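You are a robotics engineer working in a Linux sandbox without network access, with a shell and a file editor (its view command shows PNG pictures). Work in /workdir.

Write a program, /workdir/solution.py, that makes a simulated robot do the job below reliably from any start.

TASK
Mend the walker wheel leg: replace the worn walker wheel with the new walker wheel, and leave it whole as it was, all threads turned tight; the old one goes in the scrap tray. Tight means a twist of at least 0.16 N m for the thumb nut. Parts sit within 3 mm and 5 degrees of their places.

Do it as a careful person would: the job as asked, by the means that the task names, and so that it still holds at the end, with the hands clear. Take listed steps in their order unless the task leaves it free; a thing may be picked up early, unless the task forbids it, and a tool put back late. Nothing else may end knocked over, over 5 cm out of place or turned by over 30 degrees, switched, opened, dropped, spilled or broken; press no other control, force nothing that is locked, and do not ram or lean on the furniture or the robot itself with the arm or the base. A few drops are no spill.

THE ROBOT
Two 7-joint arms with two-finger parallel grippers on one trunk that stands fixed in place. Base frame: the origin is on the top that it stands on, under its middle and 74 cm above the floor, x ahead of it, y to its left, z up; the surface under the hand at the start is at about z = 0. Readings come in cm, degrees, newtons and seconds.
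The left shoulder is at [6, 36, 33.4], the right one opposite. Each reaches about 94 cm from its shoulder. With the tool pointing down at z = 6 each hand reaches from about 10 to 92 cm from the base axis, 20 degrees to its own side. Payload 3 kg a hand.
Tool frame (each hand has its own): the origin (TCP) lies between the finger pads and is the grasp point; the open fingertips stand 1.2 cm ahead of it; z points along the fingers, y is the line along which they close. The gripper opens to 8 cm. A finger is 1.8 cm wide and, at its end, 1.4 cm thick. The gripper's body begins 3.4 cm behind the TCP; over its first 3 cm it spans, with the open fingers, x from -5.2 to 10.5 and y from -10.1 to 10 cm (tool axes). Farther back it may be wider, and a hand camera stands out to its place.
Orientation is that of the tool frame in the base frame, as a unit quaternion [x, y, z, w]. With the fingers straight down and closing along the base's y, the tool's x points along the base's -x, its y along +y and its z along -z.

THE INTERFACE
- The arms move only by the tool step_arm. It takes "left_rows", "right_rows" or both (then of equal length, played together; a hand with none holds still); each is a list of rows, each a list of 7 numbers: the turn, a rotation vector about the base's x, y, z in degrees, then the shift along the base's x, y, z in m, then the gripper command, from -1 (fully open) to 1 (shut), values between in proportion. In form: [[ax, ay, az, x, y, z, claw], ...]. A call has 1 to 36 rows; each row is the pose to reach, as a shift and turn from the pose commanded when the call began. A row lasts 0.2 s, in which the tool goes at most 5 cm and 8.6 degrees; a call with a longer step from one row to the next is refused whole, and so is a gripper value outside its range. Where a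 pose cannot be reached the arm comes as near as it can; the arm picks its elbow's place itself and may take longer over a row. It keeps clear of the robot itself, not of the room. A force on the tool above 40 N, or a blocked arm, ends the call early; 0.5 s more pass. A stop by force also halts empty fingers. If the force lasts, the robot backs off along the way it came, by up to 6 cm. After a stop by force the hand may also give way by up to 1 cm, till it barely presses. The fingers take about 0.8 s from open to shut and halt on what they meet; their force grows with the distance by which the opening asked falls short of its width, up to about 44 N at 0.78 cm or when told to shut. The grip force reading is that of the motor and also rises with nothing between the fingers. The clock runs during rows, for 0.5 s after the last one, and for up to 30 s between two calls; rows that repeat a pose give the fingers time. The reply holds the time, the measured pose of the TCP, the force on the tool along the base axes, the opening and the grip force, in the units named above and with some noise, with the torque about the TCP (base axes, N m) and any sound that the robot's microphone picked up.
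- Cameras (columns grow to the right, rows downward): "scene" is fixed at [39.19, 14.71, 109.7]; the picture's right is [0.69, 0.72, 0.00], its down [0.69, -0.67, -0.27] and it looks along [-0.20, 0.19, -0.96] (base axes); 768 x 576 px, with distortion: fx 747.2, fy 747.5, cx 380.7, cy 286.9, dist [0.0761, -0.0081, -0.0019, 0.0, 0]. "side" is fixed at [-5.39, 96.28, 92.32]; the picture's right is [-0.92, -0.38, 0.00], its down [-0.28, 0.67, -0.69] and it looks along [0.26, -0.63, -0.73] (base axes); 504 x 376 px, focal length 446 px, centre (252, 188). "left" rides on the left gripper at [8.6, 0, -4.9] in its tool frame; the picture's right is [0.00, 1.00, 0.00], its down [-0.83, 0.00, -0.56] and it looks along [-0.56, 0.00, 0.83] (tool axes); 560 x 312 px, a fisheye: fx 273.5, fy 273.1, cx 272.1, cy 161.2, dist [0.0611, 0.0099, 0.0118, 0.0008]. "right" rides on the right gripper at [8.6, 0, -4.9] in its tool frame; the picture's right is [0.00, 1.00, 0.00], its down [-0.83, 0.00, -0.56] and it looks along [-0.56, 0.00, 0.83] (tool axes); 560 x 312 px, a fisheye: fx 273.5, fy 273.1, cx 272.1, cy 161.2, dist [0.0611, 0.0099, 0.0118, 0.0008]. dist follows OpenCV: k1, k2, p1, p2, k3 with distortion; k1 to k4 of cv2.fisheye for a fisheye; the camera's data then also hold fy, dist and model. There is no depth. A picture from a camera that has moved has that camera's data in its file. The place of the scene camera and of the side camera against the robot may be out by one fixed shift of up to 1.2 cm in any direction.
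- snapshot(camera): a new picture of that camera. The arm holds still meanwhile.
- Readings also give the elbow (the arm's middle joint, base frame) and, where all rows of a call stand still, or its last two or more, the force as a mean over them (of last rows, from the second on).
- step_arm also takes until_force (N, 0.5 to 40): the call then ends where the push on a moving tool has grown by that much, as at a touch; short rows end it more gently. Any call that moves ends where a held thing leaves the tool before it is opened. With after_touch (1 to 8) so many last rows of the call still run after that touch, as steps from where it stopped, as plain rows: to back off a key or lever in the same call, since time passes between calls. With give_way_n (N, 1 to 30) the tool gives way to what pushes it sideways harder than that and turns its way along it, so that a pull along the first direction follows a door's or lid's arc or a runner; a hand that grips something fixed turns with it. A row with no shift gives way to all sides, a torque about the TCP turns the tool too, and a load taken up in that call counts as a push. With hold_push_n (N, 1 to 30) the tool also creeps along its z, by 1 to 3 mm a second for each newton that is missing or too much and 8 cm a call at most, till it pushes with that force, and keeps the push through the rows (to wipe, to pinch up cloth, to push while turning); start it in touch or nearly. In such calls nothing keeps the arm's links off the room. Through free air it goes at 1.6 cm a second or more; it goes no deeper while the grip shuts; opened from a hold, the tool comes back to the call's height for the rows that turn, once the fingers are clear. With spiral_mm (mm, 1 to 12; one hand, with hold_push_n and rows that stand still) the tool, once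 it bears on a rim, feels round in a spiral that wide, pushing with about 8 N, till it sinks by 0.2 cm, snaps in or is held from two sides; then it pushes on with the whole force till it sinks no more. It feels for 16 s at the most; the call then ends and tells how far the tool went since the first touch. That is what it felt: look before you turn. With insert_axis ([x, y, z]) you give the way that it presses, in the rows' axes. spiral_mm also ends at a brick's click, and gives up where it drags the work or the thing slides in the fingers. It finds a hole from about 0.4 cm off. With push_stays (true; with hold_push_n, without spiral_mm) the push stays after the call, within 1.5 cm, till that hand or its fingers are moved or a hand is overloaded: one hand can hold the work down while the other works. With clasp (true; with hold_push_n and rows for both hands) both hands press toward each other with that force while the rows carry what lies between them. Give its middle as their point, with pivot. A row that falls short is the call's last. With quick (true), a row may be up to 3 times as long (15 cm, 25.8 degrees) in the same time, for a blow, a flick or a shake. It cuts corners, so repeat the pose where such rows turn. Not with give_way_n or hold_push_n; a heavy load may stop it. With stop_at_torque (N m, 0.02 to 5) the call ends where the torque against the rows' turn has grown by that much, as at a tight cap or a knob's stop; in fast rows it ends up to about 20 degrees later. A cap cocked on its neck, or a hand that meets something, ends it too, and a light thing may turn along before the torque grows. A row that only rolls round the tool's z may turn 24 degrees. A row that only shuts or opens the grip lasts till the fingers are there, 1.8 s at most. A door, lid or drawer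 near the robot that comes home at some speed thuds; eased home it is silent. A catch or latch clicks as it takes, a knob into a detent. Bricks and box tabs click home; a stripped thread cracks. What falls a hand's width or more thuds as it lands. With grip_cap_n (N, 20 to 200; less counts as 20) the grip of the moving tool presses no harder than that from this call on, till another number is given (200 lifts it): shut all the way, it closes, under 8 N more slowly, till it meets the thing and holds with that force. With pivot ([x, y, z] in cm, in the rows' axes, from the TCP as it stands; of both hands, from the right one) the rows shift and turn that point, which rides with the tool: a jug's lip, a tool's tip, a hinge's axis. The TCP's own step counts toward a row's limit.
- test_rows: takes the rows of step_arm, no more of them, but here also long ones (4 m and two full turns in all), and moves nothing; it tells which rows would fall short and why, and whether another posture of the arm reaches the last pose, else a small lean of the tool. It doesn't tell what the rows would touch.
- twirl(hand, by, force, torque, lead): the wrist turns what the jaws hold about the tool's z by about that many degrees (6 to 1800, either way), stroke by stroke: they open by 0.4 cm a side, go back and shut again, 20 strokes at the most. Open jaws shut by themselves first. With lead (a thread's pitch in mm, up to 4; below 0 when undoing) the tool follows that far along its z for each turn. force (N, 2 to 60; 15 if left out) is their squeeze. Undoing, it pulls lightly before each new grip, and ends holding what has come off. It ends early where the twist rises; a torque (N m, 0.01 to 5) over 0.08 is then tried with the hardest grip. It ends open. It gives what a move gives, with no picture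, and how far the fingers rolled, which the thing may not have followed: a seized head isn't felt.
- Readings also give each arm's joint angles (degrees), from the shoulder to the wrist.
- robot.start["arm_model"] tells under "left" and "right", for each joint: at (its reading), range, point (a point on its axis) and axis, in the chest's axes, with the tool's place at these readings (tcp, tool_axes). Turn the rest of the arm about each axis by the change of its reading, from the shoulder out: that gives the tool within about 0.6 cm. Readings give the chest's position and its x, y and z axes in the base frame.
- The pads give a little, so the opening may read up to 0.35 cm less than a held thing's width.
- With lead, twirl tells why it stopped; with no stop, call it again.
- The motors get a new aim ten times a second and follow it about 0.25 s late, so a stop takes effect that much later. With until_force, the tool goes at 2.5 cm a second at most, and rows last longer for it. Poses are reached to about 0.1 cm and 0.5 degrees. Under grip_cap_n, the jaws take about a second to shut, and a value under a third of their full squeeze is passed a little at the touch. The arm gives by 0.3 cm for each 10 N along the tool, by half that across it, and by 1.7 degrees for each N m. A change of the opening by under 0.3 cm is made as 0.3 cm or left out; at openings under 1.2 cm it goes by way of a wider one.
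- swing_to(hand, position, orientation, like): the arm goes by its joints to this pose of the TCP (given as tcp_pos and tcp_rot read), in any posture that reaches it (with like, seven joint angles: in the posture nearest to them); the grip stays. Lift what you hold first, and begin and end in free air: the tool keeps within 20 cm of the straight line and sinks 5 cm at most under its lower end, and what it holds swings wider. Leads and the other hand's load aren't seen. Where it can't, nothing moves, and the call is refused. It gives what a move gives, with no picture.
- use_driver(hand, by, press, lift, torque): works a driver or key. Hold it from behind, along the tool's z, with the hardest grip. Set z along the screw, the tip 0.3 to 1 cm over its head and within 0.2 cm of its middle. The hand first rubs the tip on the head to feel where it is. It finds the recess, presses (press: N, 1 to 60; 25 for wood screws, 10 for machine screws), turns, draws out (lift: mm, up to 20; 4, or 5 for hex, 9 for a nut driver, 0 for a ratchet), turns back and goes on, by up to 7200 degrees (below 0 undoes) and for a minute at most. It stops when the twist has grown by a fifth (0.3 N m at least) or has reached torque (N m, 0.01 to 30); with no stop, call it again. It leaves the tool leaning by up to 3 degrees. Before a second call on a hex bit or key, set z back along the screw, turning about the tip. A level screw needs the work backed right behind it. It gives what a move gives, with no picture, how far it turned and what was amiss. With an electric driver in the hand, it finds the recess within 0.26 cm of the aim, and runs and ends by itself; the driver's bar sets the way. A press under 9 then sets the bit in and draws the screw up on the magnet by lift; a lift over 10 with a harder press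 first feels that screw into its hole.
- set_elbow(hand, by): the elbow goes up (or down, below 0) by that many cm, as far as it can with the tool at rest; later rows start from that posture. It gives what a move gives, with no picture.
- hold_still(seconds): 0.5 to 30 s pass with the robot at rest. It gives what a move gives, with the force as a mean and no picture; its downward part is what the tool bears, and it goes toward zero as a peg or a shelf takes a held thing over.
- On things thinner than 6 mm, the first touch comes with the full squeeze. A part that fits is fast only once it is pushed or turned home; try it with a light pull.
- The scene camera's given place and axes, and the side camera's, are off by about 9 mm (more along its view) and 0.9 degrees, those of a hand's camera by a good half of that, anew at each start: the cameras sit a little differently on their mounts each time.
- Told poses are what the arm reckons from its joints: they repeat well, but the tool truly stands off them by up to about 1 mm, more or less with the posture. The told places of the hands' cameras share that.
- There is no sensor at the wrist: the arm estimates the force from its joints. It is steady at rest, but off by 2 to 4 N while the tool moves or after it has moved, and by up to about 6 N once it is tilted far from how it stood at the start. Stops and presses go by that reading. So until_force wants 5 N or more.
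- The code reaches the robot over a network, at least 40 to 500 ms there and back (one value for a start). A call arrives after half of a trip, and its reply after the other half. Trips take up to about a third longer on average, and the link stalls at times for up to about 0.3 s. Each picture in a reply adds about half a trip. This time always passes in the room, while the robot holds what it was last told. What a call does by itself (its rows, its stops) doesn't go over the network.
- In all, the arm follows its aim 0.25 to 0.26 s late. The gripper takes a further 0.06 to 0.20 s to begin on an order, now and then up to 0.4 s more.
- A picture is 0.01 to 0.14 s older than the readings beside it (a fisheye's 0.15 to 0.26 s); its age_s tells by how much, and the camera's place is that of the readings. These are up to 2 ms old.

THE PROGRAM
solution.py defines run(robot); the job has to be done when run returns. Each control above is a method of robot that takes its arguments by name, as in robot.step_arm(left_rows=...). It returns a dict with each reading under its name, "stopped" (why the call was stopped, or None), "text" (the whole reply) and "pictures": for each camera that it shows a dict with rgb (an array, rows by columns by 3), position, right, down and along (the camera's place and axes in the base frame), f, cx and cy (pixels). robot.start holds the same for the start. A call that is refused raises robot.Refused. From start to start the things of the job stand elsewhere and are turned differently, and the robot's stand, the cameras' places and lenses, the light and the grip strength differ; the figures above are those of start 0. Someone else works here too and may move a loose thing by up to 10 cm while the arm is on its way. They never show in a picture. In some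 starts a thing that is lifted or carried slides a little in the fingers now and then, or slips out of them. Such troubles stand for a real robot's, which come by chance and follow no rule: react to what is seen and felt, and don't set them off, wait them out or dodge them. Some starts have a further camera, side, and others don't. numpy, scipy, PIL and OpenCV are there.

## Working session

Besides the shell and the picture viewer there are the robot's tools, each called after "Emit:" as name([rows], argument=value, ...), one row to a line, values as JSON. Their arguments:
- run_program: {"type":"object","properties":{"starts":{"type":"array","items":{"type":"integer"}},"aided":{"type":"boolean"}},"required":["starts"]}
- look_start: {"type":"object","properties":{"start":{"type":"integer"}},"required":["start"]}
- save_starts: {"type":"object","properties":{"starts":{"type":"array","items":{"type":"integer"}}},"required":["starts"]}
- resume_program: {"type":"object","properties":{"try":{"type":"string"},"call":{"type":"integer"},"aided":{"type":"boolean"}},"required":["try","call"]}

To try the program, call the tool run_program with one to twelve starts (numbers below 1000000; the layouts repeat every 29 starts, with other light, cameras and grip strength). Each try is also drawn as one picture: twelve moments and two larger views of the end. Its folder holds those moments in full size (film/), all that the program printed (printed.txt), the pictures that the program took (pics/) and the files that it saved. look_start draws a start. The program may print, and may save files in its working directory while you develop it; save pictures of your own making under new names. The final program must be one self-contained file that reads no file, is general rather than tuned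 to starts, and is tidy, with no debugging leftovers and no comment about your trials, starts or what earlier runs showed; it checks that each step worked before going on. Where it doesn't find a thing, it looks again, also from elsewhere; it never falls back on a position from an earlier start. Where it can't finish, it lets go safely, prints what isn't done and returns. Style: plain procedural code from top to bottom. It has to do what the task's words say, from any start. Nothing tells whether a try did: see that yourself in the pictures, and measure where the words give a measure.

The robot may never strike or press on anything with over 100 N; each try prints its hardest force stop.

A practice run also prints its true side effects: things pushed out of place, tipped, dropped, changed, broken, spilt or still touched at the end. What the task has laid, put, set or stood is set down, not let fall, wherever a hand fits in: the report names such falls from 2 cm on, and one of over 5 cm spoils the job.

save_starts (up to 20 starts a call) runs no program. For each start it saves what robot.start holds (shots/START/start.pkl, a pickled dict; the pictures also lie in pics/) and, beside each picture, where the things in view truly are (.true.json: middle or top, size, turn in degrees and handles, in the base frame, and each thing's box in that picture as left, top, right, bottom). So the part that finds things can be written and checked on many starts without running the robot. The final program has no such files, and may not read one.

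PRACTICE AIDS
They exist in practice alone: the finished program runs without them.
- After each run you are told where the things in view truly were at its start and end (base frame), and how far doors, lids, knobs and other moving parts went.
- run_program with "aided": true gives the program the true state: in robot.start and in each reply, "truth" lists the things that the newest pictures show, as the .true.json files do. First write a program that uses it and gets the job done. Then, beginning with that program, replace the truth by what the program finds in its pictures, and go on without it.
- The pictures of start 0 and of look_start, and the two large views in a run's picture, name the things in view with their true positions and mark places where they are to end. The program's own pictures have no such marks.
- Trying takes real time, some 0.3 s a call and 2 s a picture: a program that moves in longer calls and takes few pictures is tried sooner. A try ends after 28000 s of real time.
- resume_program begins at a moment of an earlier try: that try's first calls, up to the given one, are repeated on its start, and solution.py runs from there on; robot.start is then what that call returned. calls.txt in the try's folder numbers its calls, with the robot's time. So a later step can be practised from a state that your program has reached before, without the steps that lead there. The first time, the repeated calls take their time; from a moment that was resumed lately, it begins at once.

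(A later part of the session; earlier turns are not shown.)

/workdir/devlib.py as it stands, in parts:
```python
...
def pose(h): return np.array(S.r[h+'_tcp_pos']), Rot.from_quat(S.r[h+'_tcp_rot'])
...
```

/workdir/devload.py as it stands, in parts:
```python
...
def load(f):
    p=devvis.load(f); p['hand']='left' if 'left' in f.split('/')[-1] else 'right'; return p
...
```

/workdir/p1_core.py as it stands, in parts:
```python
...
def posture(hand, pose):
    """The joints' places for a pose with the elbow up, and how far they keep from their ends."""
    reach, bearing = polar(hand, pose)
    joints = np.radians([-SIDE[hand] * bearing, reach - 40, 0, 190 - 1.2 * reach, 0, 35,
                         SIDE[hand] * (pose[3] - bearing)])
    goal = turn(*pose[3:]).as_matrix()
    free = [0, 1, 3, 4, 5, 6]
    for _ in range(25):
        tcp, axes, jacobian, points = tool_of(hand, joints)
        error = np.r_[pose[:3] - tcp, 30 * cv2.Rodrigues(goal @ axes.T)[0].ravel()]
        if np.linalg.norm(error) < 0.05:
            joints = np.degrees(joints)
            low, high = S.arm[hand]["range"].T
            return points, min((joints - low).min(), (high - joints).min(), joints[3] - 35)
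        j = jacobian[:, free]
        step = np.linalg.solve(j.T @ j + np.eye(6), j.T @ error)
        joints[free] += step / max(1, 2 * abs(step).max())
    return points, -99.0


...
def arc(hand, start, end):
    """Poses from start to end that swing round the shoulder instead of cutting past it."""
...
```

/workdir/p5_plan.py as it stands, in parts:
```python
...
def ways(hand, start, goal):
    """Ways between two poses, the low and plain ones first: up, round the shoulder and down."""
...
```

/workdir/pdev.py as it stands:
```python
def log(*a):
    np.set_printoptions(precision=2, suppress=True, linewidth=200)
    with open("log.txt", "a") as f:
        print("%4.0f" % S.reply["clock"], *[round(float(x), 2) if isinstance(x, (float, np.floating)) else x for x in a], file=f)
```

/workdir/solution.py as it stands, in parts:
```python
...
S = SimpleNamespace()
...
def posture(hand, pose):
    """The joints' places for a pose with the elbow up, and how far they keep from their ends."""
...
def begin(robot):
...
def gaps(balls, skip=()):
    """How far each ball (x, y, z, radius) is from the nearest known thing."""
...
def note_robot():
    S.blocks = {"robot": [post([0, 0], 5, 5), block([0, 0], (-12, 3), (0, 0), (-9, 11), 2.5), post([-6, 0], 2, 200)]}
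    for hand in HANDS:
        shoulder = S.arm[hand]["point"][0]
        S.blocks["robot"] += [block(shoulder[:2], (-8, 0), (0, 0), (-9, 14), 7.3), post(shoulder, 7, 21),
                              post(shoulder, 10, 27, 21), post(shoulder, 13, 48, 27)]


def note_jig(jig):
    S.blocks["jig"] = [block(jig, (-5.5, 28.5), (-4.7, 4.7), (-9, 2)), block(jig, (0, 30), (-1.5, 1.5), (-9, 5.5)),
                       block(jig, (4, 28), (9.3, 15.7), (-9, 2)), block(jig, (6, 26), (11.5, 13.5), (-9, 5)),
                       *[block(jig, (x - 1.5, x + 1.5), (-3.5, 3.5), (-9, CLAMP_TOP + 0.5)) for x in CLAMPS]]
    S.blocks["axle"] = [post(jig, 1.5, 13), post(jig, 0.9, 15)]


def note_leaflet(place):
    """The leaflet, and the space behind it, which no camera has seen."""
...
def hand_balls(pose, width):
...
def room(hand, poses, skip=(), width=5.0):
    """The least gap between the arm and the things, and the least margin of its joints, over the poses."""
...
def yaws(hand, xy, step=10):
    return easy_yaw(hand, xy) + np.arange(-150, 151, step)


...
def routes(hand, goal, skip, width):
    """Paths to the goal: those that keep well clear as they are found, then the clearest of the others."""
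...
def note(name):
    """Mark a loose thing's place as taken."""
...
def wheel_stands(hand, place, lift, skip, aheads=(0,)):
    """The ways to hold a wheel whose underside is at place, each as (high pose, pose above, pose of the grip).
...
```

```bash
cd /workdir && cat > lg.sh <<'E'
#!/bin/bash
# lg.sh run start [from-time] : condensed log
awk -v t=${3:-0} -v u=${4:-99999} '$1>=t && $1<=u' runs/$1_start$2/log.txt | grep -v "grip thumb nut [23]\|pull 0.0" | sed -e 's/hand would fall short: row //; s/right joints allow[^]]*\]//; s/left joints allow[^]]*\]//; s/(the readings are from after the stop)//; s/the commanded pose [a-z ,'"'"']*//; s/np.float64//g; s/  */ /g; s/the arm would meet //; s/short by //; s/degrees/d/; s/another posture of the arm reaches the last pose/AP/; s/no clear posture reaches the last pose from here/NCP/; s/; it does with the tool turned.*about the base axes//' | cut -c1-${W:-170}
E
chmod +x lg.sh; echo == 0; ./lg.sh 021 0 | awk 'NR<5 || NR%6==0'; echo == 3; ./lg.sh 021 3 270; echo == 23; ./lg.sh 021 23 280; echo == 35; ./lg.sh 021 35 ; echo == 48; ./lg.sh 021 48 330
```

```text
== 0
 11 survey 0.8 [31.25 38.5 8.65] 0.15 [31.25 38.5 90.8 ] 0.58 [53.28 54.92 81.7 ]
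 11 TEST 19 would fall short: row 10, 11, 12, 13, 14, 15, 16, 17, 18, 19 (row 10: the other arm; 0.9 cm and 0.0 d; NCP; it [31.25 38.5 19.65 6.29 0. ]
 11 TEST 19 would fall short: row 10, 11, 12, 13, 14, 15, 16, 17, 18, 19 (row 10: the other arm; 0.9 cm and 0.0 d; NCP; it [31.25 38.5 19.65 6.29 0. ]
 20 TEST 13 would fall short: row 8, 9, 11, 12 (row 8: the other arm; 0.7 cm and 0.0 d; NCP; it does with the tool turned [ 31.25 38.5 17.15 116.29 0. ]
 24 TEST 12 would fall short: row 11 (row 11: the other arm; 0.8 cm and 0.0 d; AP) [ 31.25 38.5 19.65 166.29 0. ]
 24 TEST 19 would fall short: row 18 (row 18: the other arm; 0.8 cm and 0.0 d; AP) [ 31.25 38.5 19.65 166.29 0. ]
 24 TEST 21 would fall short: row 20 (row 20: the other arm; 0.7 cm and 0.0 d; AP) [ 31.25 38.5 19.65 226.29 0. ]
 24 TEST 25 would fall short: row 24 (row 24: the other arm; 0.6 cm and 0.0 d; AP) [ 31.25 38.5 19.65 226.29 0. ]
 24 TEST 19 would fall short: row 18 (row 18: the other arm; 0.6 cm and 0.0 d; AP) [ 31.25 38.5 19.65 226.29 0. ]
 24 TEST 23 would fall short: row 22 (row 22: the other arm; 0.6 cm and 0.0 d; AP) [ 31.25 38.5 19.65 226.29 0. ]
 24 TEST 21 would fall short: row 20 (row 20: the other arm; 0.8 cm and 0.0 d; AP) [31.25 38.5 19.65 6.29 0. ]
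 54 TEST 13 would fall short: row 4, 5, 6, 7, 8, 9, 10, 11, 12, 13 (row 4: the other arm; 0.4 cm and 7.0 d; NCP; it does w [ 28.34 39.21 20.65 166.29 0. ]
 54 TEST 19 would fall short: row 18 (row 18: the other arm; 0.8 cm and 0.0 d; AP) [ 31.25 38.5 19.65 166.29 0. ]
 54 TEST 19 would fall short: row 18 (row 18: the other arm; 0.6 cm and 0.0 d; AP) [ 31.25 38.5 19.65 226.29 0. ]
 54 TEST 23 would fall short: row 22 (row 22: the other arm; 0.6 cm and 0.0 d; AP) [ 31.25 38.5 19.65 226.29 0. ]
 54 TEST 19 would fall short: row 18 (row 18: the other arm; 0.6 cm and 0.0 d; AP) [ 31.25 38.5 19.65 226.29 0. ]
 54 TEST 23 would fall short: row 22 (row 22: the other arm; 0.6 cm and 0.0 d; AP) [ 31.25 38.5 19.65 226.29 0. ]
 54 TROUBLE the axle could not be measured
== 3
 270 grip worn wheel 2.92 [31.14 19. 10.12]
 276 held wheel 0.56 [ 0.05 -0.02 -0.04 0.36 -0.15]
 284 laid [35.16 -1.76 0.34] [35.12 -1.78 0.4 ]
 286 wheel worn wheel 0.93 [35.12 -1.78 2.65]
 286 in tray [35.12 -1.78 0.4 ] 0.36 [35.28 -1.94 72.25]
 286 TEST 24 would fall short: row 14, 15, 16, 17, 18, 19, 20, 21, 22, 23, 24 (row 14: the robot's body; 1.7 cm and 4.0 d; no clear posture reaches the last pose from h [
 286 TEST 24 would fall short: row 14, 15, 16, 17, 18, 19, 20, 21, 22, 23, 24 (row 14: the robot's body; 1.8 cm and 4.0 d; no clear posture reaches the last pose from h [
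 286 TEST 21 would fall short: row 16, 17, 18, 19, 20, 21 (row 16: the robot's body; 5.2 cm and 0.0 d; NCP; it does with th [ 11.72 17.38 12.75 -12.54 34. ]
 286 TEST 22 would fall short: row 12, 13, 14, 15, 16, 17, 18, 19, 20, 21, 22 (row 12: the robot's body; 1.1 cm and 2.0 d; no clear posture reaches the last pose from h [
 286 TEST 24 would fall short: row 19, 20, 21, 22, 23, 24 (row 19: the robot's body; 6.6 cm and 0.0 d; NCP; it does with th [ 11.72 17.38 12.75 207.46 34. ]
 286 TEST 19 would fall short: row 14, 15, 16, 17, 18, 19 (row 14: the robot's body; 7.5 cm and 0.0 d; NCP; it does with th [11.72 17.38 12.75 -2.54 34. ]
 286 TEST 26 would fall short: row 21, 22, 23, 24, 25, 26 (row 21: the robot's body; 3.2 cm and 0.0 d; AP) [ 11.72 17.38 12.75 217.46 34. ]
 286 TEST 34 would fall short: row 29, 30, 31, 32, 33, 34 (row 29: the robot's body; 3.2 cm and 0.0 d; AP) [ 11.72 17.38 12.75 217.46 34. ]
 286 TEST 33 would fall short: row 28, 29, 30, 31, 32, 33 (row 28: the robot's body; 3.2 cm and 0.0 d; AP) [ 11.72 17.38 12.75 217.46 34. ]
 286 TEST 34 would fall short: row 29, 30, 31, 32, 33, 34 (row 29: the robot's body; 3.2 cm and 0.0 d; AP) [ 11.72 17.38 12.75 217.46 34. ]
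 286 TEST 34 would fall short: row 29, 30, 31, 32, 33, 34 (row 29: the robot's body; 3.2 cm and 0.0 d; AP) [ 11.72 17.38 12.75 217.46 34. ]
 286 TEST 34 would fall short: row 29, 30, 31, 32, 33, 34 (row 29: the robot's body; 3.2 cm and 0.0 d; AP) [ 11.72 17.38 12.75 217.46 34. ]
 286 TEST 34 would fall short: row 29, 30, 31, 32, 33, 34 (row 29: the robot's body; 3.2 cm and 0.0 d; AP) [ 11.72 17.38 12.75 217.46 34. ]
 286 TEST 34 would fall short: row 29, 30, 31, 32, 33, 34 (row 29: the robot's body; 3.2 cm and 0.0 d; AP) [ 11.72 17.38 12.75 217.46 34. ]
 286 TEST 34 would fall short: row 29, 30, 31, 32, 33, 34 (row 29: the robot's body; 3.2 cm and 0.0 d; AP) [ 11.72 17.38 12.75 217.46 34. ]
 286 TEST 34 would fall short: row 29, 30, 31, 32, 33, 34 (row 29: the robot's body; 3.2 cm and 0.0 d; AP) [ 11.72 17.38 12.75 217.46 34. ]
 286 TEST 34 would fall short: row 29, 30, 31, 32, 33, 34 (row 29: the robot's body; 3.2 cm and 0.0 d; AP) [ 11.72 17.38 12.75 217.46 34. ]
 286 TEST 34 would fall short: row 29, 30, 31, 32, 33, 34 (row 29: the robot's body; 3.2 cm and 0.0 d; AP) [ 11.72 17.38 12.75 217.46 34. ]
 286 TEST 26 would fall short: row 17, 18, 19, 20, 21, 22, 23, 24, 25, 26 (row 17: the robot's body; 2.2 cm and 7.0 d; AP) [ 3.72 17.38 12.75 217.46 34. ]
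 286 TEST 28 would fall short: row 21, 22, 23, 24, 25, 26, 27, 28 (row 21: the robot's body; 3.0 cm and 0.0 d; AP) [ 3.72 17.38 12.75 217.46 34. ]
 286 TEST 28 would fall short: row 21, 22, 23, 24, 25, 26, 27, 28 (row 21: the robot's body; 3.4 cm and 0.0 d; AP) [ 3.72 17.38 12.75 217.46 34. ]
 286 TEST 30 would fall short: row 23, 24, 25, 26, 27, 28, 29, 30 (row 23: the robot's body; 3.4 cm and 0.0 d; AP) [ 3.72 17.38 12.75 217.46 34. ]
 286 TEST 30 would fall short: row 23, 24, 25, 26, 27, 28, 29, 30 (row 23: the robot's body; 3.3 cm and 0.0 d; AP) [ 3.72 17.38 12.75 217.46 34. ]
 286 TEST 26 would fall short: row 17, 18, 19, 20, 21, 22, 23, 24, 25, 26 (row 17: the robot's body; 1.8 cm and 5.0 d; AP) [ 3.72 17.38 12.75 217.46 34. ]
 286 TEST 27 would fall short: row 17, 18, 19, 20, 21, 22, 23, 24, 25, 26, 27 (row 17: the robot's body; 2.2 cm and 7.0 d; another posture of the arm reaches the last p [
 286 TEST 27 would fall short: row 17, 18, 19, 20, 21, 22, 23, 24, 25, 26, 27 (row 17: the robot's body; 0.9 cm and 2.0 d; another posture of the arm reaches the last p [
 286 TEST 30 would fall short: row 23, 24, 25, 26, 27, 28, 29, 30 (row 23: the robot's body; 3.1 cm and 0.0 d; AP) [ 3.72 17.38 12.75 217.46 34. ]
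 286 TEST 34 would fall short: row 27, 28, 29, 30, 31, 32, 33, 34 (row 27: the robot's body; 4.7 cm and 0.0 d; AP) [ 3.72 17.38 12.75 217.46 34. ]
 286 TEST 29 would fall short: row 18, 19, 20, 21, 22, 23, 24, 25, 26, 27, 28, 29 (row 18: the robot's body; 0.8 cm and 2.0 d; another posture of the arm reaches the la [
 286 TEST 31 would fall short: row 20, 21, 22, 23, 24, 25, 26, 27, 28, 29, 30, 31 (row 20: the robot's body; 2.6 cm and 7.0 d; another posture of the arm reaches the la [
 286 TROUBLE the new wheel lies out of reach
== 23
 286 laid [ 32.6 -16.7 0.4] [ 32.59 -16.68 0.4 ]
 289 wheel worn wheel 0.93 [ 32.59 -16.68 2.65]
 289 in tray [ 32.59 -16.68 0.4 ] 0.34 [ 32.59 -16.68 -10.25]
 316 mount left [ 0.14 0.29 0.57 -0.1 0.18 0.25 32.62 -16.56] 0.24 [0.98 0.95 0.96 0.86 0.97]
 316 TEST 14 would fall short: row 14 (row 14: the robot's body; 0.4 cm and 0.0 d; NCP; it does with the tool turned by [-14 [ 18.99 -21.32 12.75 -240.03 34. ]
 316 TEST 34 would fall short: row 33, 34 (row 33: the robot's body; 0.3 cm and 0.0 d; NCP; it does with the tool turned by [ 18.99 -21.32 12.75 19.97 34. ]
 316 TEST 34 would fall short: row 29, 30, 31, 32, 33, 34 (row 29: the robot's body; 1.9 cm and 0.0 d; NCP; it does with the [ 18.99 -21.32 12.75 9.97 34. ]
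 316 TEST 13 would fall short: row 8, 9, 10, 11, 12, 13 (row 8: the robot's body; 8.4 cm and 0.0 d; NCP; it does with the to [ 18.99 -21.32 12.75 -230.03 34. ]
 316 TEST 14 would fall short: row 14 (row 14: the robot's body; 0.4 cm and 0.0 d; NCP; it does with the tool turned by [-7. [ 18.99 -21.32 12.75 -250.03 34. ]
 316 TEST 16 would fall short: row 9, 10, 11, 12, 13, 14, 15, 16 (row 9: the robot's body; 0.8 cm and 0.0 d; NCP; it does wi [ 10.99 -21.32 12.75 -230.03 34. ]
 316 TEST 34 would fall short: row 29, 30, 31, 32, 33, 34 (row 29: the robot's body; 4.1 cm and 0.0 d; NCP) [ 18.99 -21.32 12.75 -0.03 34. ]
 316 TEST 15 would fall short: row 14, 15 (row 14: the robot's body; 0.3 cm and 0.0 d; NCP; it does with the tool turned by [ 18.99 -21.32 12.75 -260.03 34. ]
 316 TEST 34 would fall short: row 27, 28, 29, 30, 31, 32, 33, 34 (row 27: the robot's body; 0.5 cm and 0.0 d; NCP; it does [ 10.99 -21.32 12.75 9.97 34. ]
 316 TROUBLE the new wheel lies out of reach
== 35
 11 survey 0.9 [36.25 -5.75 8.65] 0.43 [36.25 -5.75 89.88] 0.74 [55.83 4.74 91.93]
 25 mount right [ 0.01 -0.22 -0.02 0.31 -0.24 0.13 35.95 -5.97] 0.16 [0.8 0.79 0.8 0.95 0.9 ]
 25 wheel new wheel 0.24 [53.75 37.23 2.25]
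 25 wheel new wheel 0.92 [ 8.15 -18.17 2.25]
 25 wheel new wheel 0.27 [37.95 9.63 2.25]
 25 tray 0.76 [ 52.55 -27.17 -3.75]
 35 grip axle cap 1.7 [36.02 -5.98 14.59]
 37 STOP None ["", 'heard: pop'] [35.89 -5.97 16.6 ] 1.7
 54 parked axle cap [ 33.92 -19.94 1.42] 90.0
 166 pull 0.49
 212 parked thumb nut [ 40.05 -17.95 1.34] 147.37
 222 grip washer 2.69 [35.93 -5.98 12.34]
 224 STOP stopped in row 6 (right hand): the held thing left the tool; [""] [36.01 -5.93 14.65] 0.75
 224 SLIP washer [36.01 -5.93 14.65]
 228 on axle washer 0.62 (array([35.99, -6.2 , 11.49, 0. , 0. ]), (0.6814159292035398))
 234 grip washer 2.62 [35.95 -6. 12.26]
 278 parked washer [ 35.98 -27.96 1.24] -14.93
 290 grip spacer 1.9 [36.01 -6.01 11.24]
 331 parked spacer [24.01 -7.97 1.43] 42.31
 337 tray 0.98 [ 52.27 -27.33 -3.75]
 337 search tray [ 52.55 -27.17 0. ] [ 52.27 -27.33 -3.75]
 344 wheel worn wheel 0.93 [35.95 -5.97 8.65]
 344 fit worn wheel [35.92 -6.02 8.65 0.03 0.26] right [35.95 -5.97 19.15 80.08 34. ] [35.95 -5.97 10.15 80.08 34. ]
 351 grip worn wheel 2.92 [35.97 -6.03 10.09]
 354 TROUBLE the right arm finds no clear way
 364 held wheel 0.56 [-0.05 0.05 0.01 0.63 -0.05]
 370 laid [ 24.03 -17.98 -0.05] [ 23.95 -17.97 0. ]
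== 48
 334 laid [ 48.94 -29.06 0.37] [ 48.9 -29.07 0.4 ]
 338 wheel worn wheel 0.95 [ 48.9 -29.07 2.65]
 338 in tray [ 48.9 -29.07 0.4 ] 0.4 [ 49.06 -29.07 63.75]
 368 mount left [ -0.08 0.38 -0.27 0.34 0.65 0.36 48.99 -28.94] 0.21 [0.95 0.93 0.97 0.95 0.95]
 368 TEST 31 would fall short: row 30 (row 30: the robot's body; 0.3 cm and 0.0 d; AP) [ 28.82 -25.75 12.75 -31.49 34. ]
 368 TEST 32 would fall short: row 31 (row 31: the robot's body; 0.3 cm and 0.0 d; AP) [ 28.82 -25.75 12.75 -31.49 34. ]
 368 TEST 32 would fall short: row 31 (row 31: the robot's body; 0.3 cm and 0.0 d; AP) [ 28.82 -25.75 12.75 -31.49 34. ]
 368 TEST 32 would fall short: row 31 (row 31: the robot's body; 0.3 cm and 0.0 d; AP) [ 28.82 -25.75 12.75 -31.49 34. ]
 368 TEST 33 would fall short: row 32 (row 32: the robot's body; 0.3 cm and 0.0 d; AP) [ 28.82 -25.75 12.75 -31.49 34. ]
 368 TEST 33 would fall short: row 32 (row 32: the robot's body; 0.3 cm and 0.0 d; AP) [ 28.82 -25.75 12.75 -31.49 34. ]
 368 TEST 33 would fall short: row 32 (row 32: the robot's body; 0.3 cm and 0.0 d; AP) [ 28.82 -25.75 12.75 -31.49 34. ]
 368 TEST 34 would fall short: row 33 (row 33: the robot's body; 0.3 cm and 0.0 d; AP) [ 28.82 -25.75 12.75 -31.49 34. ]
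 368 TEST 34 would fall short: row 33 (row 33: the robot's body; 0.3 cm and 0.0 d; AP) [ 28.82 -25.75 12.75 -31.49 34. ]
 368 TEST 34 would fall short: row 33 (row 33: the robot's body; 0.3 cm and 0.0 d; AP) [ 28.82 -25.75 12.75 -31.49 34. ]
 368 TEST 34 would fall short: row 33 (row 33: the robot's body; 0.3 cm and 0.0 d; AP) [ 28.82 -25.75 12.75 -31.49 34. ]
 368 TEST 34 would fall short: row 33 (row 33: the robot's body; 0.3 cm and 0.0 d; AP) [ 28.82 -25.75 12.75 -31.49 34. ]
 380 wheel new wheel 0.49 [ 20.82 -25.75 2.25]
 380 fit new wheel [ 20.98 -25.74 2.28 0.39 0.39] left [ 28.82 -25.75 12.75 -21.49 34. ] [ 20.82 -25.75 3.75 -21.49 34. ]
 388 grip new wheel 2.81 [ 20.95 -25.74 3.78]
 394 held wheel 0.56 [ 0.04 0.02 -0.02 0.05 -0.08]
 408 seat [36.12 -5.92 6.41]
 412 mounted [35.95 -5.87 8.72 0.32 0.99]
 428 part spacer 0.93 [16.11 -5.94 0. ]
 428 fit spacer [16.09 -5.93 0. 0. 0. ] 0.88 0.11 [15.99 -5.96 1.2 11.59 0. ]
 437 ref spacer 1.21 [ 0.02 0.04 -0.11] 0.6 [-0. 1.5 1.62]
 439 grip spacer 1.89 [16.1 -5.99 1.5 ]
 444 held [ 0.29 -0.24 0. ] 0.51
 451 helix [ 0.41 0.05 -3.3 ] [0.3 2.5 2.8]
 456 down spacer 9.85
 456 held [ 0.74 -0.32 0. ] 0.6
 461 on axle spacer 0.34 (array([36.03, -5.87, 9.72, 0. , 0. ]), (0.4424778761061947))
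 464 part spacer 0.34 [25.9 2.75 0. ]
 464 search spacer [16.09 -5.93 0. ] None
 466 part spacer 0.29 [1.58 0.39 0. ]
 466 search spacer [16.09 -5.93 0. ] None
 470 part spacer 0.47 [36.23 -8.68 0. ]
 470 search spacer [31.09 -5.93 0. ] None
 472 part spacer 0.36 [7.02 5.76 0. ]
 472 search spacer [20.73 8.34 0. ] None
 478 part spacer 0.32 [-1.23 -2.78 0. ]
 478 search spacer [3.96 2.89 0. ] None
 481 part spacer 0.33 [-1.21 -0.72 0. ]
 481 search spacer [ 3.96 -14.74 0. ] None
 483 part spacer 0.46 [ 22.03 -10.33 0. ]
 483 search spacer [ 20.73 -20.19 0. ] None
 489 part spacer 0.4 [54.5 -8.37 0. ]
 489 search spacer [48.09 -5.93 0. ] None
 492 part spacer 0.26 [31.29 3.8 0. ]
 492 search spacer [38.72 16.7 0. ] None
 499 part spacer 0.26 [27.81 31.51 0. ]
 499 search spacer [16.09 26.07 0. ] None
 499 TEST 32 would fall short: row 14, 20, 21, 22, 23, 24, 25, 26, 27, 28, 29, 30, 31, 32 (row 14: the robot's body; 0.6 cm and 2.0 d; another posture of the arm reache [
 499 TEST 14 would fall short: row 9, 10, 11, 12, 13, 14 (row 9: the robot's body; 2.2 cm and 2.0 d; AP) [-5.46 16.67 13.83 -1.63 20. ]
 499 TEST 18 would fall short: row 13, 14, 15, 16, 17, 18 (row 13: the robot's body; 2.2 cm and 0.0 d; AP) [-5.46 16.67 13.83 -1.63 20. ]
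 499 TEST 17 would fall short: row 12, 13, 14, 15, 16, 17 (row 12: the robot's body; 2.2 cm and 0.0 d; AP) [-5.46 16.67 13.83 -1.63 20. ]
 499 TEST 18 would fall short: row 13, 14, 15, 16, 17, 18 (row 13: the robot's body; 2.2 cm and 0.0 d; AP) [-5.46 16.67 13.83 -1.63 20. ]
 499 TEST 18 would fall short: row 11, 12, 13, 14, 15, 16, 17, 18 (row 11: the robot's body; 2.1 cm and 1.0 d; AP) [-5.46 16.67 13.83 -1.63 20. ]
 499 TEST 22 would fall short: row 14, 15, 16, 17, 18, 19, 20, 21, 22 (row 14: the robot's body; 1.2 cm and 0.0 d; AP) [-5.46 16.67 13.83 -1.63 20. ]
 499 TEST 21 would fall short: row 13, 14, 15, 16, 17, 18, 19, 20, 21 (row 13: the robot's body; 1.2 cm and 0.0 d; AP) [-5.46 16.67 13.83 -1.63 20. ]
 499 TEST 22 would fall short: row 14, 15, 16, 17, 18, 19, 20, 21, 22 (row 14: the robot's body; 1.2 cm and 0.0 d; AP) [-5.46 16.67 13.83 -1.63 20. ]
 518 part spacer 0.4 [ 46.53 -27.65 0. ]
 518 search spacer [ 38.72 -28.55 0. ] None
 518 TROUBLE the spacer was not found
```

```bash
cd /workdir && cat > off.py <<'E'
import pickle,types,time,numpy as np
import solution as M
from solution import *
np.set_printoptions(precision=2,suppress=True,linewidth=200)
M.log=print
def setup(s):
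    st=pickle.load(open(f'/workdir/shots/{s%29}/start.pkl','rb'))
    begin(types.SimpleNamespace(start=st)); note_robot()
def which(hand,pose,width=5):
    b=hand_balls(np.array(pose,float),width)
    out={}
    for k in S.blocks:
        g=gaps(b,[n for n in S.blocks if n!=k]); out[k]=(round(g.min(),1),int(g.argmin()))
    return out,round(posture(hand,np.array(pose,float))[1],1)
E
cat > t12.py <<'E'
from off import *
setup(6); S.axle=np.array([35.95,-5.97]); note_jig([*S.axle,89.9]); note_leaflet(np.array([55.83,4.74,91.93]))
S.place['tray']=np.array([52.27,-27.33,-3.75]); note('tray')
S.held=WORN; S.pose['right']=np.array([35.95,-5.97,19.15,80.08,34])
o=wheel_stands('right',np.array([52.27,-27.33,.4]),8.5,['tray']); print(len(o),[p[0][3].round() for p in o])
for y in yaws('right',S.place['tray'],30): print(y.round(),which('right',[52.27,-27.33,4.15,y,34]))
print(which('right',S.pose['right']))
if o: print(room('right',[S.pose['right'],o[0][0]],(),5), len(list(routes('right',o[0][0],(),5))))
setup(3); S.axle=np.array([31,19]); note_jig([*S.axle,90]); 
for y in (257,267,277,287,297): print(y,which('right',[3.6,17.5,3.75,y,34]),which('right',[3.6,17.5,6.75,y,34]),which('right',[11.6,17.5,12.75,y,34]))
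E
python3 t12.py
```

```text
10 [np.float64(-44.0), np.float64(-54.0), np.float64(-64.0), np.float64(-74.0), np.float64(-84.0), np.float64(-94.0), np.float64(-34.0), np.float64(-24.0), np.float64(-14.0), np.float64(-4.0)]
-94.0 ({'robot': (np.float64(26.9), 19), 'jig': (np.float64(13.4), 25), 'axle': (np.float64(19.2), 25), 'leaflet': (np.float64(4.2), 24), 'tray': (np.float64(-1.5), 21)}, np.float64(37.7))
-64.0 ({'robot': (np.float64(29.7), 5), 'jig': (np.float64(13.4), 25), 'axle': (np.float64(19.2), 25), 'leaflet': (np.float64(4.2), 24), 'tray': (np.float64(-1.5), 21)}, np.float64(44.8))
-34.0 ({'robot': (np.float64(31.4), 15), 'jig': (np.float64(13.4), 25), 'axle': (np.float64(19.2), 25), 'leaflet': (np.float64(3.8), 12), 'tray': (np.float64(-1.5), 21)}, np.float64(52.9))
-4.0 ({'robot': (np.float64(30.9), 15), 'jig': (np.float64(13.4), 25), 'axle': (np.float64(19.2), 25), 'leaflet': (np.float64(0.6), 13), 'tray': (np.float64(-1.5), 21)}, np.float64(58.3))
26.0 ({'robot': (np.float64(30.9), 16), 'jig': (np.float64(12.8), 12), 'axle': (np.float64(16.7), 12), 'leaflet': (np.float64(-1.3), 13), 'tray': (np.float64(-1.5), 21)}, np.float64(58.3))
56.0 ({'robot': (np.float64(31.4), 16), 'jig': (np.float64(10.9), 12), 'axle': (np.float64(13.9), 13), 'leaflet': (np.float64(-5.5), 20), 'tray': (np.float64(-1.5), 21)}, np.float64(52.9))
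86.0 ({'robot': (np.float64(29.7), 13), 'jig': (np.float64(11.9), 13), 'axle': (np.float64(13.9), 13), 'leaflet': (np.float64(-2.8), 18), 'tray': (np.float64(-1.5), 21)}, np.float64(44.8))
116.0 ({'robot': (np.float64(26.9), 19), 'jig': (np.float64(12.8), 14), 'axle': (np.float64(10.1), 19), 'leaflet': (np.float64(-0.0), 5), 'tray': (np.float64(-1.5), 21)}, np.float64(37.7))
146.0 ({'robot': (np.float64(19.7), 20), 'jig': (np.float64(13.1), 14), 'axle': (np.float64(10.6), 19), 'leaflet': (np.float64(-1.3), 5), 'tray': (np.float64(-1.5), 21)}, np.float64(35.3))
176.0 ({'robot': (np.float64(14.8), 20), 'jig': (np.float64(11.4), 4), 'axle': (np.float64(13.6), 5), 'leaflet': (np.float64(0.3), 4), 'tray': (np.float64(-1.5), 21)}, np.float64(-5.6))
206.0 ({'robot': (np.float64(14.8), 20), 'jig': (np.float64(11.2), 4), 'axle': (np.float64(14.4), 5), 'leaflet': (np.float64(3.9), 4), 'tray': (np.float64(-1.5), 21)}, np.float64(-5.6))
({'robot': (np.float64(23.6), 16), 'jig': (np.float64(9.1), 24), 'axle': (np.float64(2.8), 32), 'leaflet': (np.float64(10.3), 4), 'tray': (np.float64(15.3), 31)}, np.float64(45.1))
(np.float64(2.7933087473416087), np.float64(45.07184056228843)) 0
257 ({'robot': (np.float64(-0.3), 20), 'jig': (np.float64(9.7), 2), 'axle': (np.float64(17.7), 12)}, np.float64(2.0)) ({'robot': (np.float64(-0.3), 20), 'jig': (np.float64(10.5), 2), 'axle': (np.float64(17.7), 12)}, np.float64(31.2)) ({'robot': (np.float64(3.4), 15), 'jig': (np.float64(10.4), 2), 'axle': (np.float64(11.1), 12)}, np.float64(12.2))
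267 ({'robot': (np.float64(1.8), 20), 'jig': (np.float64(9.3), 2), 'axle': (np.float64(16.6), 12)}, np.float64(1.0)) ({'robot': (np.float64(1.8), 20), 'jig': (np.float64(10.2), 2), 'axle': (np.float64(16.6), 12)}, np.float64(4.2)) ({'robot': (np.float64(3.3), 15), 'jig': (np.float64(10.0), 2), 'axle': (np.float64(9.9), 12)}, np.float64(12.1))
277 ({'robot': (np.float64(3.1), 18), 'jig': (np.float64(8.4), 12), 'axle': (np.float64(15.7), 13)}, np.float64(0.9)) ({'robot': (np.float64(4.3), 20), 'jig': (np.float64(9.9), 2), 'axle': (np.float64(15.8), 13)}, np.float64(4.2)) ({'robot': (np.float64(3.3), 15), 'jig': (np.float64(9.7), 2), 'axle': (np.float64(9.0), 12)}, np.float64(-94.4))
287 ({'robot': (np.float64(3.6), 18), 'jig': (np.float64(7.4), 12), 'axle': (np.float64(14.8), 13)}, np.float64(1.8)) ({'robot': (np.float64(4.7), 16), 'jig': (np.float64(9.6), 12), 'axle': (np.float64(14.8), 13)}, np.float64(5.0)) ({'robot': (np.float64(3.4), 16), 'jig': (np.float64(9.4), 2), 'axle': (np.float64(8.4), 12)}, np.float64(-89.7))
297 ({'robot': (np.float64(4.3), 5), 'jig': (np.float64(6.5), 12), 'axle': (np.float64(14.2), 13)}, np.float64(-113.9)) ({'robot': (np.float64(4.9), 16), 'jig': (np.float64(8.7), 12), 'axle': (np.float64(14.3), 13)}, np.float64(-107.1)) ({'robot': (np.float64(3.3), 16), 'jig': (np.float64(9.1), 2), 'axle': (np.float64(8.1), 12)}, np.float64(-88.9))
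```

```bash
cd /workdir && cat > t12.py <<'E'
from off import *
import inspect
src=inspect.getsource(M.posture).replace("return points, min(","return joints, min(")
d=dict(vars(M)); exec(src,d); post2=d['posture']
setup(6); S.axle=np.array([35.95,-5.97]); note_jig([*S.axle,89.9]); note_leaflet(np.array([55.83,4.74,91.93]))
S.place['tray']=np.array([52.27,-27.33,-3.75]); note('tray')
S.held=WORN; S.pose['right']=np.array([35.95,-5.97,19.15,80.08,34])
o=wheel_stands('right',np.array([52.27,-27.33,.4]),8.5,['tray'])
hand='right';start=S.pose[hand];goal=o[0][0]
for way in list(ways(hand,start,goal))[:19]:
    stops = [start, *way, goal]
    path = [pose for a, b in zip(stops, stops[1:]) if abs(b - a).max() > 0.01 for pose in arc(hand, a, b)] + [goal]
    g=[gaps(hand_balls(p,5)).min() for p in path]; r=np.array([room(hand,[p]) for p in path]); i=r[:,0].argmin(); j=r[:,1].argmin()
    print(round(min(g),1),r.min(0),path[i],path[j],post2(hand,path[j])[0] if r[j,1]>-90 else '')
setup(3); S.axle=np.array([31,19]); note_jig([*S.axle,90]); 
for y in (257,267,277,287,297): print(y,post2('right',np.array([3.6,17.5,3.75,y,34])),post2('right',np.array([11.6,17.5,12.75,y,34])))
E
python3 t12.py
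```

```text
-4.2 [-4.2 -1. ] [ 45.56 -15.1   19.15  17.85  34.  ] [ 42.24 -11.27  19.15  41.18  34.  ] [ 35.65  12.7    0.   122.08  -3.15  79.1   -4.  ]
-4.2 [-4.2 -1. ] [ 46.97 -12.35  19.15  25.63  34.  ] [ 43.92 -10.12  19.15  41.18  34.  ] [ 35.62  15.74   0.   117.6   -3.16  80.53  -4.1 ]
-4.2 [-4.2 -1. ] [ 48.45 -13.58  19.15  41.18  34.  ] [ 48.45 -13.58  19.15  80.08  34.  ] [ 36.14  13.54   0.   122.04 -24.09  71.91 -30.73]
-4.2 [-4.2 -1. ] [ 48.45 -13.58  19.15  41.18  34.  ] [ 48.45 -13.58  19.15  80.08  34.  ] [ 36.14  13.54   0.   122.04 -24.09  71.91 -30.73]
-4.2 [-4.2 -1. ] [ 48.45 -13.58  19.15  41.18  34.  ] [ 48.45 -13.58  19.15  80.08  34.  ] [ 36.14  13.54   0.   122.04 -24.09  71.91 -30.73]
-2.3 [-2.27 -1.  ] [ 41.27 -19.03  19.15  10.07  34.  ] [ 39.61 -18.25  19.15  17.85  34.  ] [ 25.72   3.94   0.   134.3    4.53  75.54   5.41]
-0.7 [-0.73 -1.  ] [ 39.61 -18.25  19.15  10.07  34.  ] [ 39.61 -18.25  19.15  17.85  34.  ] [ 25.72   3.94   0.   134.3    4.53  75.54   5.41]
-0.7 [-0.73 -1.  ] [ 39.61 -18.25  19.15  10.07  34.  ] [ 39.61 -18.25  19.15  17.85  34.  ] [ 25.72   3.94   0.   134.3    4.53  75.54   5.41]
-0.7 [-0.73 -1.  ] [ 39.61 -18.25  19.15  10.07  34.  ] [ 39.61 -18.25  19.15  17.85  34.  ] [ 25.72   3.94   0.   134.3    4.53  75.54   5.41]
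-4.2 [-4.2 -1. ] [49.09 -6.6  19.15 41.18 34.  ] [46.38 -6.16 19.15 48.96 34.  ] [ 38.71  22.07   0.   107.99  -5.75  83.54  -7.88]
-4.2 [-4.2 -1. ] [57.29 -8.9  19.15 80.08 34.  ] [49.99 -6.78 19.15 80.08 34.  ] [ 40.8   21.73   0.   109.49 -21.29  77.24 -29.23]
-4.2 [-4.2 -1. ] [57.29 -8.9  19.15 80.08 34.  ] [49.99 -6.78 19.15 80.08 34.  ] [ 40.8   21.73   0.   109.49 -21.29  77.24 -29.23]
-4.2 [-4.2 -1. ] [57.29 -8.9  19.15 80.08 34.  ] [49.99 -6.78 19.15 80.08 34.  ] [ 40.8   21.73   0.   109.49 -21.29  77.24 -29.23]
-4.2 [-4.2 -1. ] [ 48.5  -11.11  19.15  48.96  34.  ] [47.31 -8.51 19.15 64.52 34.  ] [ 38.98  19.4    0.   112.5  -14.19  79.73 -19.04]
-4.2 [-4.2 -1. ] [ 46.82 -11.02  19.15  33.41  34.  ] [43.25 -8.94 19.15 48.96 34.  ] [ 38.44  15.68   0.   117.74  -5.95  80.17  -7.74]
-4.2 [-4.2 -1. ] [ 50.84 -10.23  19.15  48.96  34.  ] [48.45 -8.   19.15 64.52 34.  ] [ 38.71  21.25   0.   109.66 -14.29  80.64 -19.49]
-4.2 [-4.2 -1. ] [55.95 -5.97 19.15 80.08 34.  ] [51.78 -5.32 19.15 80.08 34.  ] [ 40.84  25.34   0.   103.83 -21.11  79.16 -29.95]
-4.2 [-4.2 -1. ] [47.82 -8.51 19.15 41.18 34.  ] [45.42 -7.71 19.15 48.96 34.  ] [ 38.1   19.41   0.   112.12  -6.11  82.03  -8.19]
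-4.2 [-4.2 -1. ] [55.95 -5.97 19.15 80.08 34.  ] [51.78 -5.32 19.15 80.08 34.  ] [ 40.84  25.34   0.   103.83 -21.11  79.16 -29.95]
257 (array([ 101.33,   36.56,    0.  ,  140.11,   26.62,  -30.97, -182.72]), np.float64(2.0259402978980923)) (array([  89.89,   19.56,    0.  ,  146.7 ,   20.6 ,  -20.78, -188.64]), np.float64(12.223633404859893))
267 (array([  95.74,   36.05,    0.  ,  141.97,    9.22,  -32.03, -180.58]), np.float64(0.970262622138037)) (array([  81.57,   19.26,    0.  ,  147.53,   -8.55,  -20.87, -176.52]), np.float64(12.13150317590878))
277 (array([  90.08,   36.02,    0.  ,  142.06,   -7.29,  -32.09, -179.57]), np.float64(0.9072246352383146)) (array([  90.98,   18.31,    0.  ,  129.66,  118.36,    3.82, -303.42]), np.float64(-94.41775682415022))
287 (array([  84.49,   36.47,    0.  ,  140.44,  -24.43,  -31.16, -177.73]), np.float64(1.8446500904052492)) (array([  89.25,   16.8 ,    0.  ,  132.89,  103.63,   10.1 , -298.7 ]), np.float64(-89.70446513314795))
297 (array([  95.62,   30.2 ,    0.  ,  125.78,  124.11,   14.25, -322.94]), np.float64(-113.93573047248407)) (array([  86.82,   15.94,    0.  ,  134.42,   92.05,   16.34, -297.88]), np.float64(-88.88036194323365))
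```

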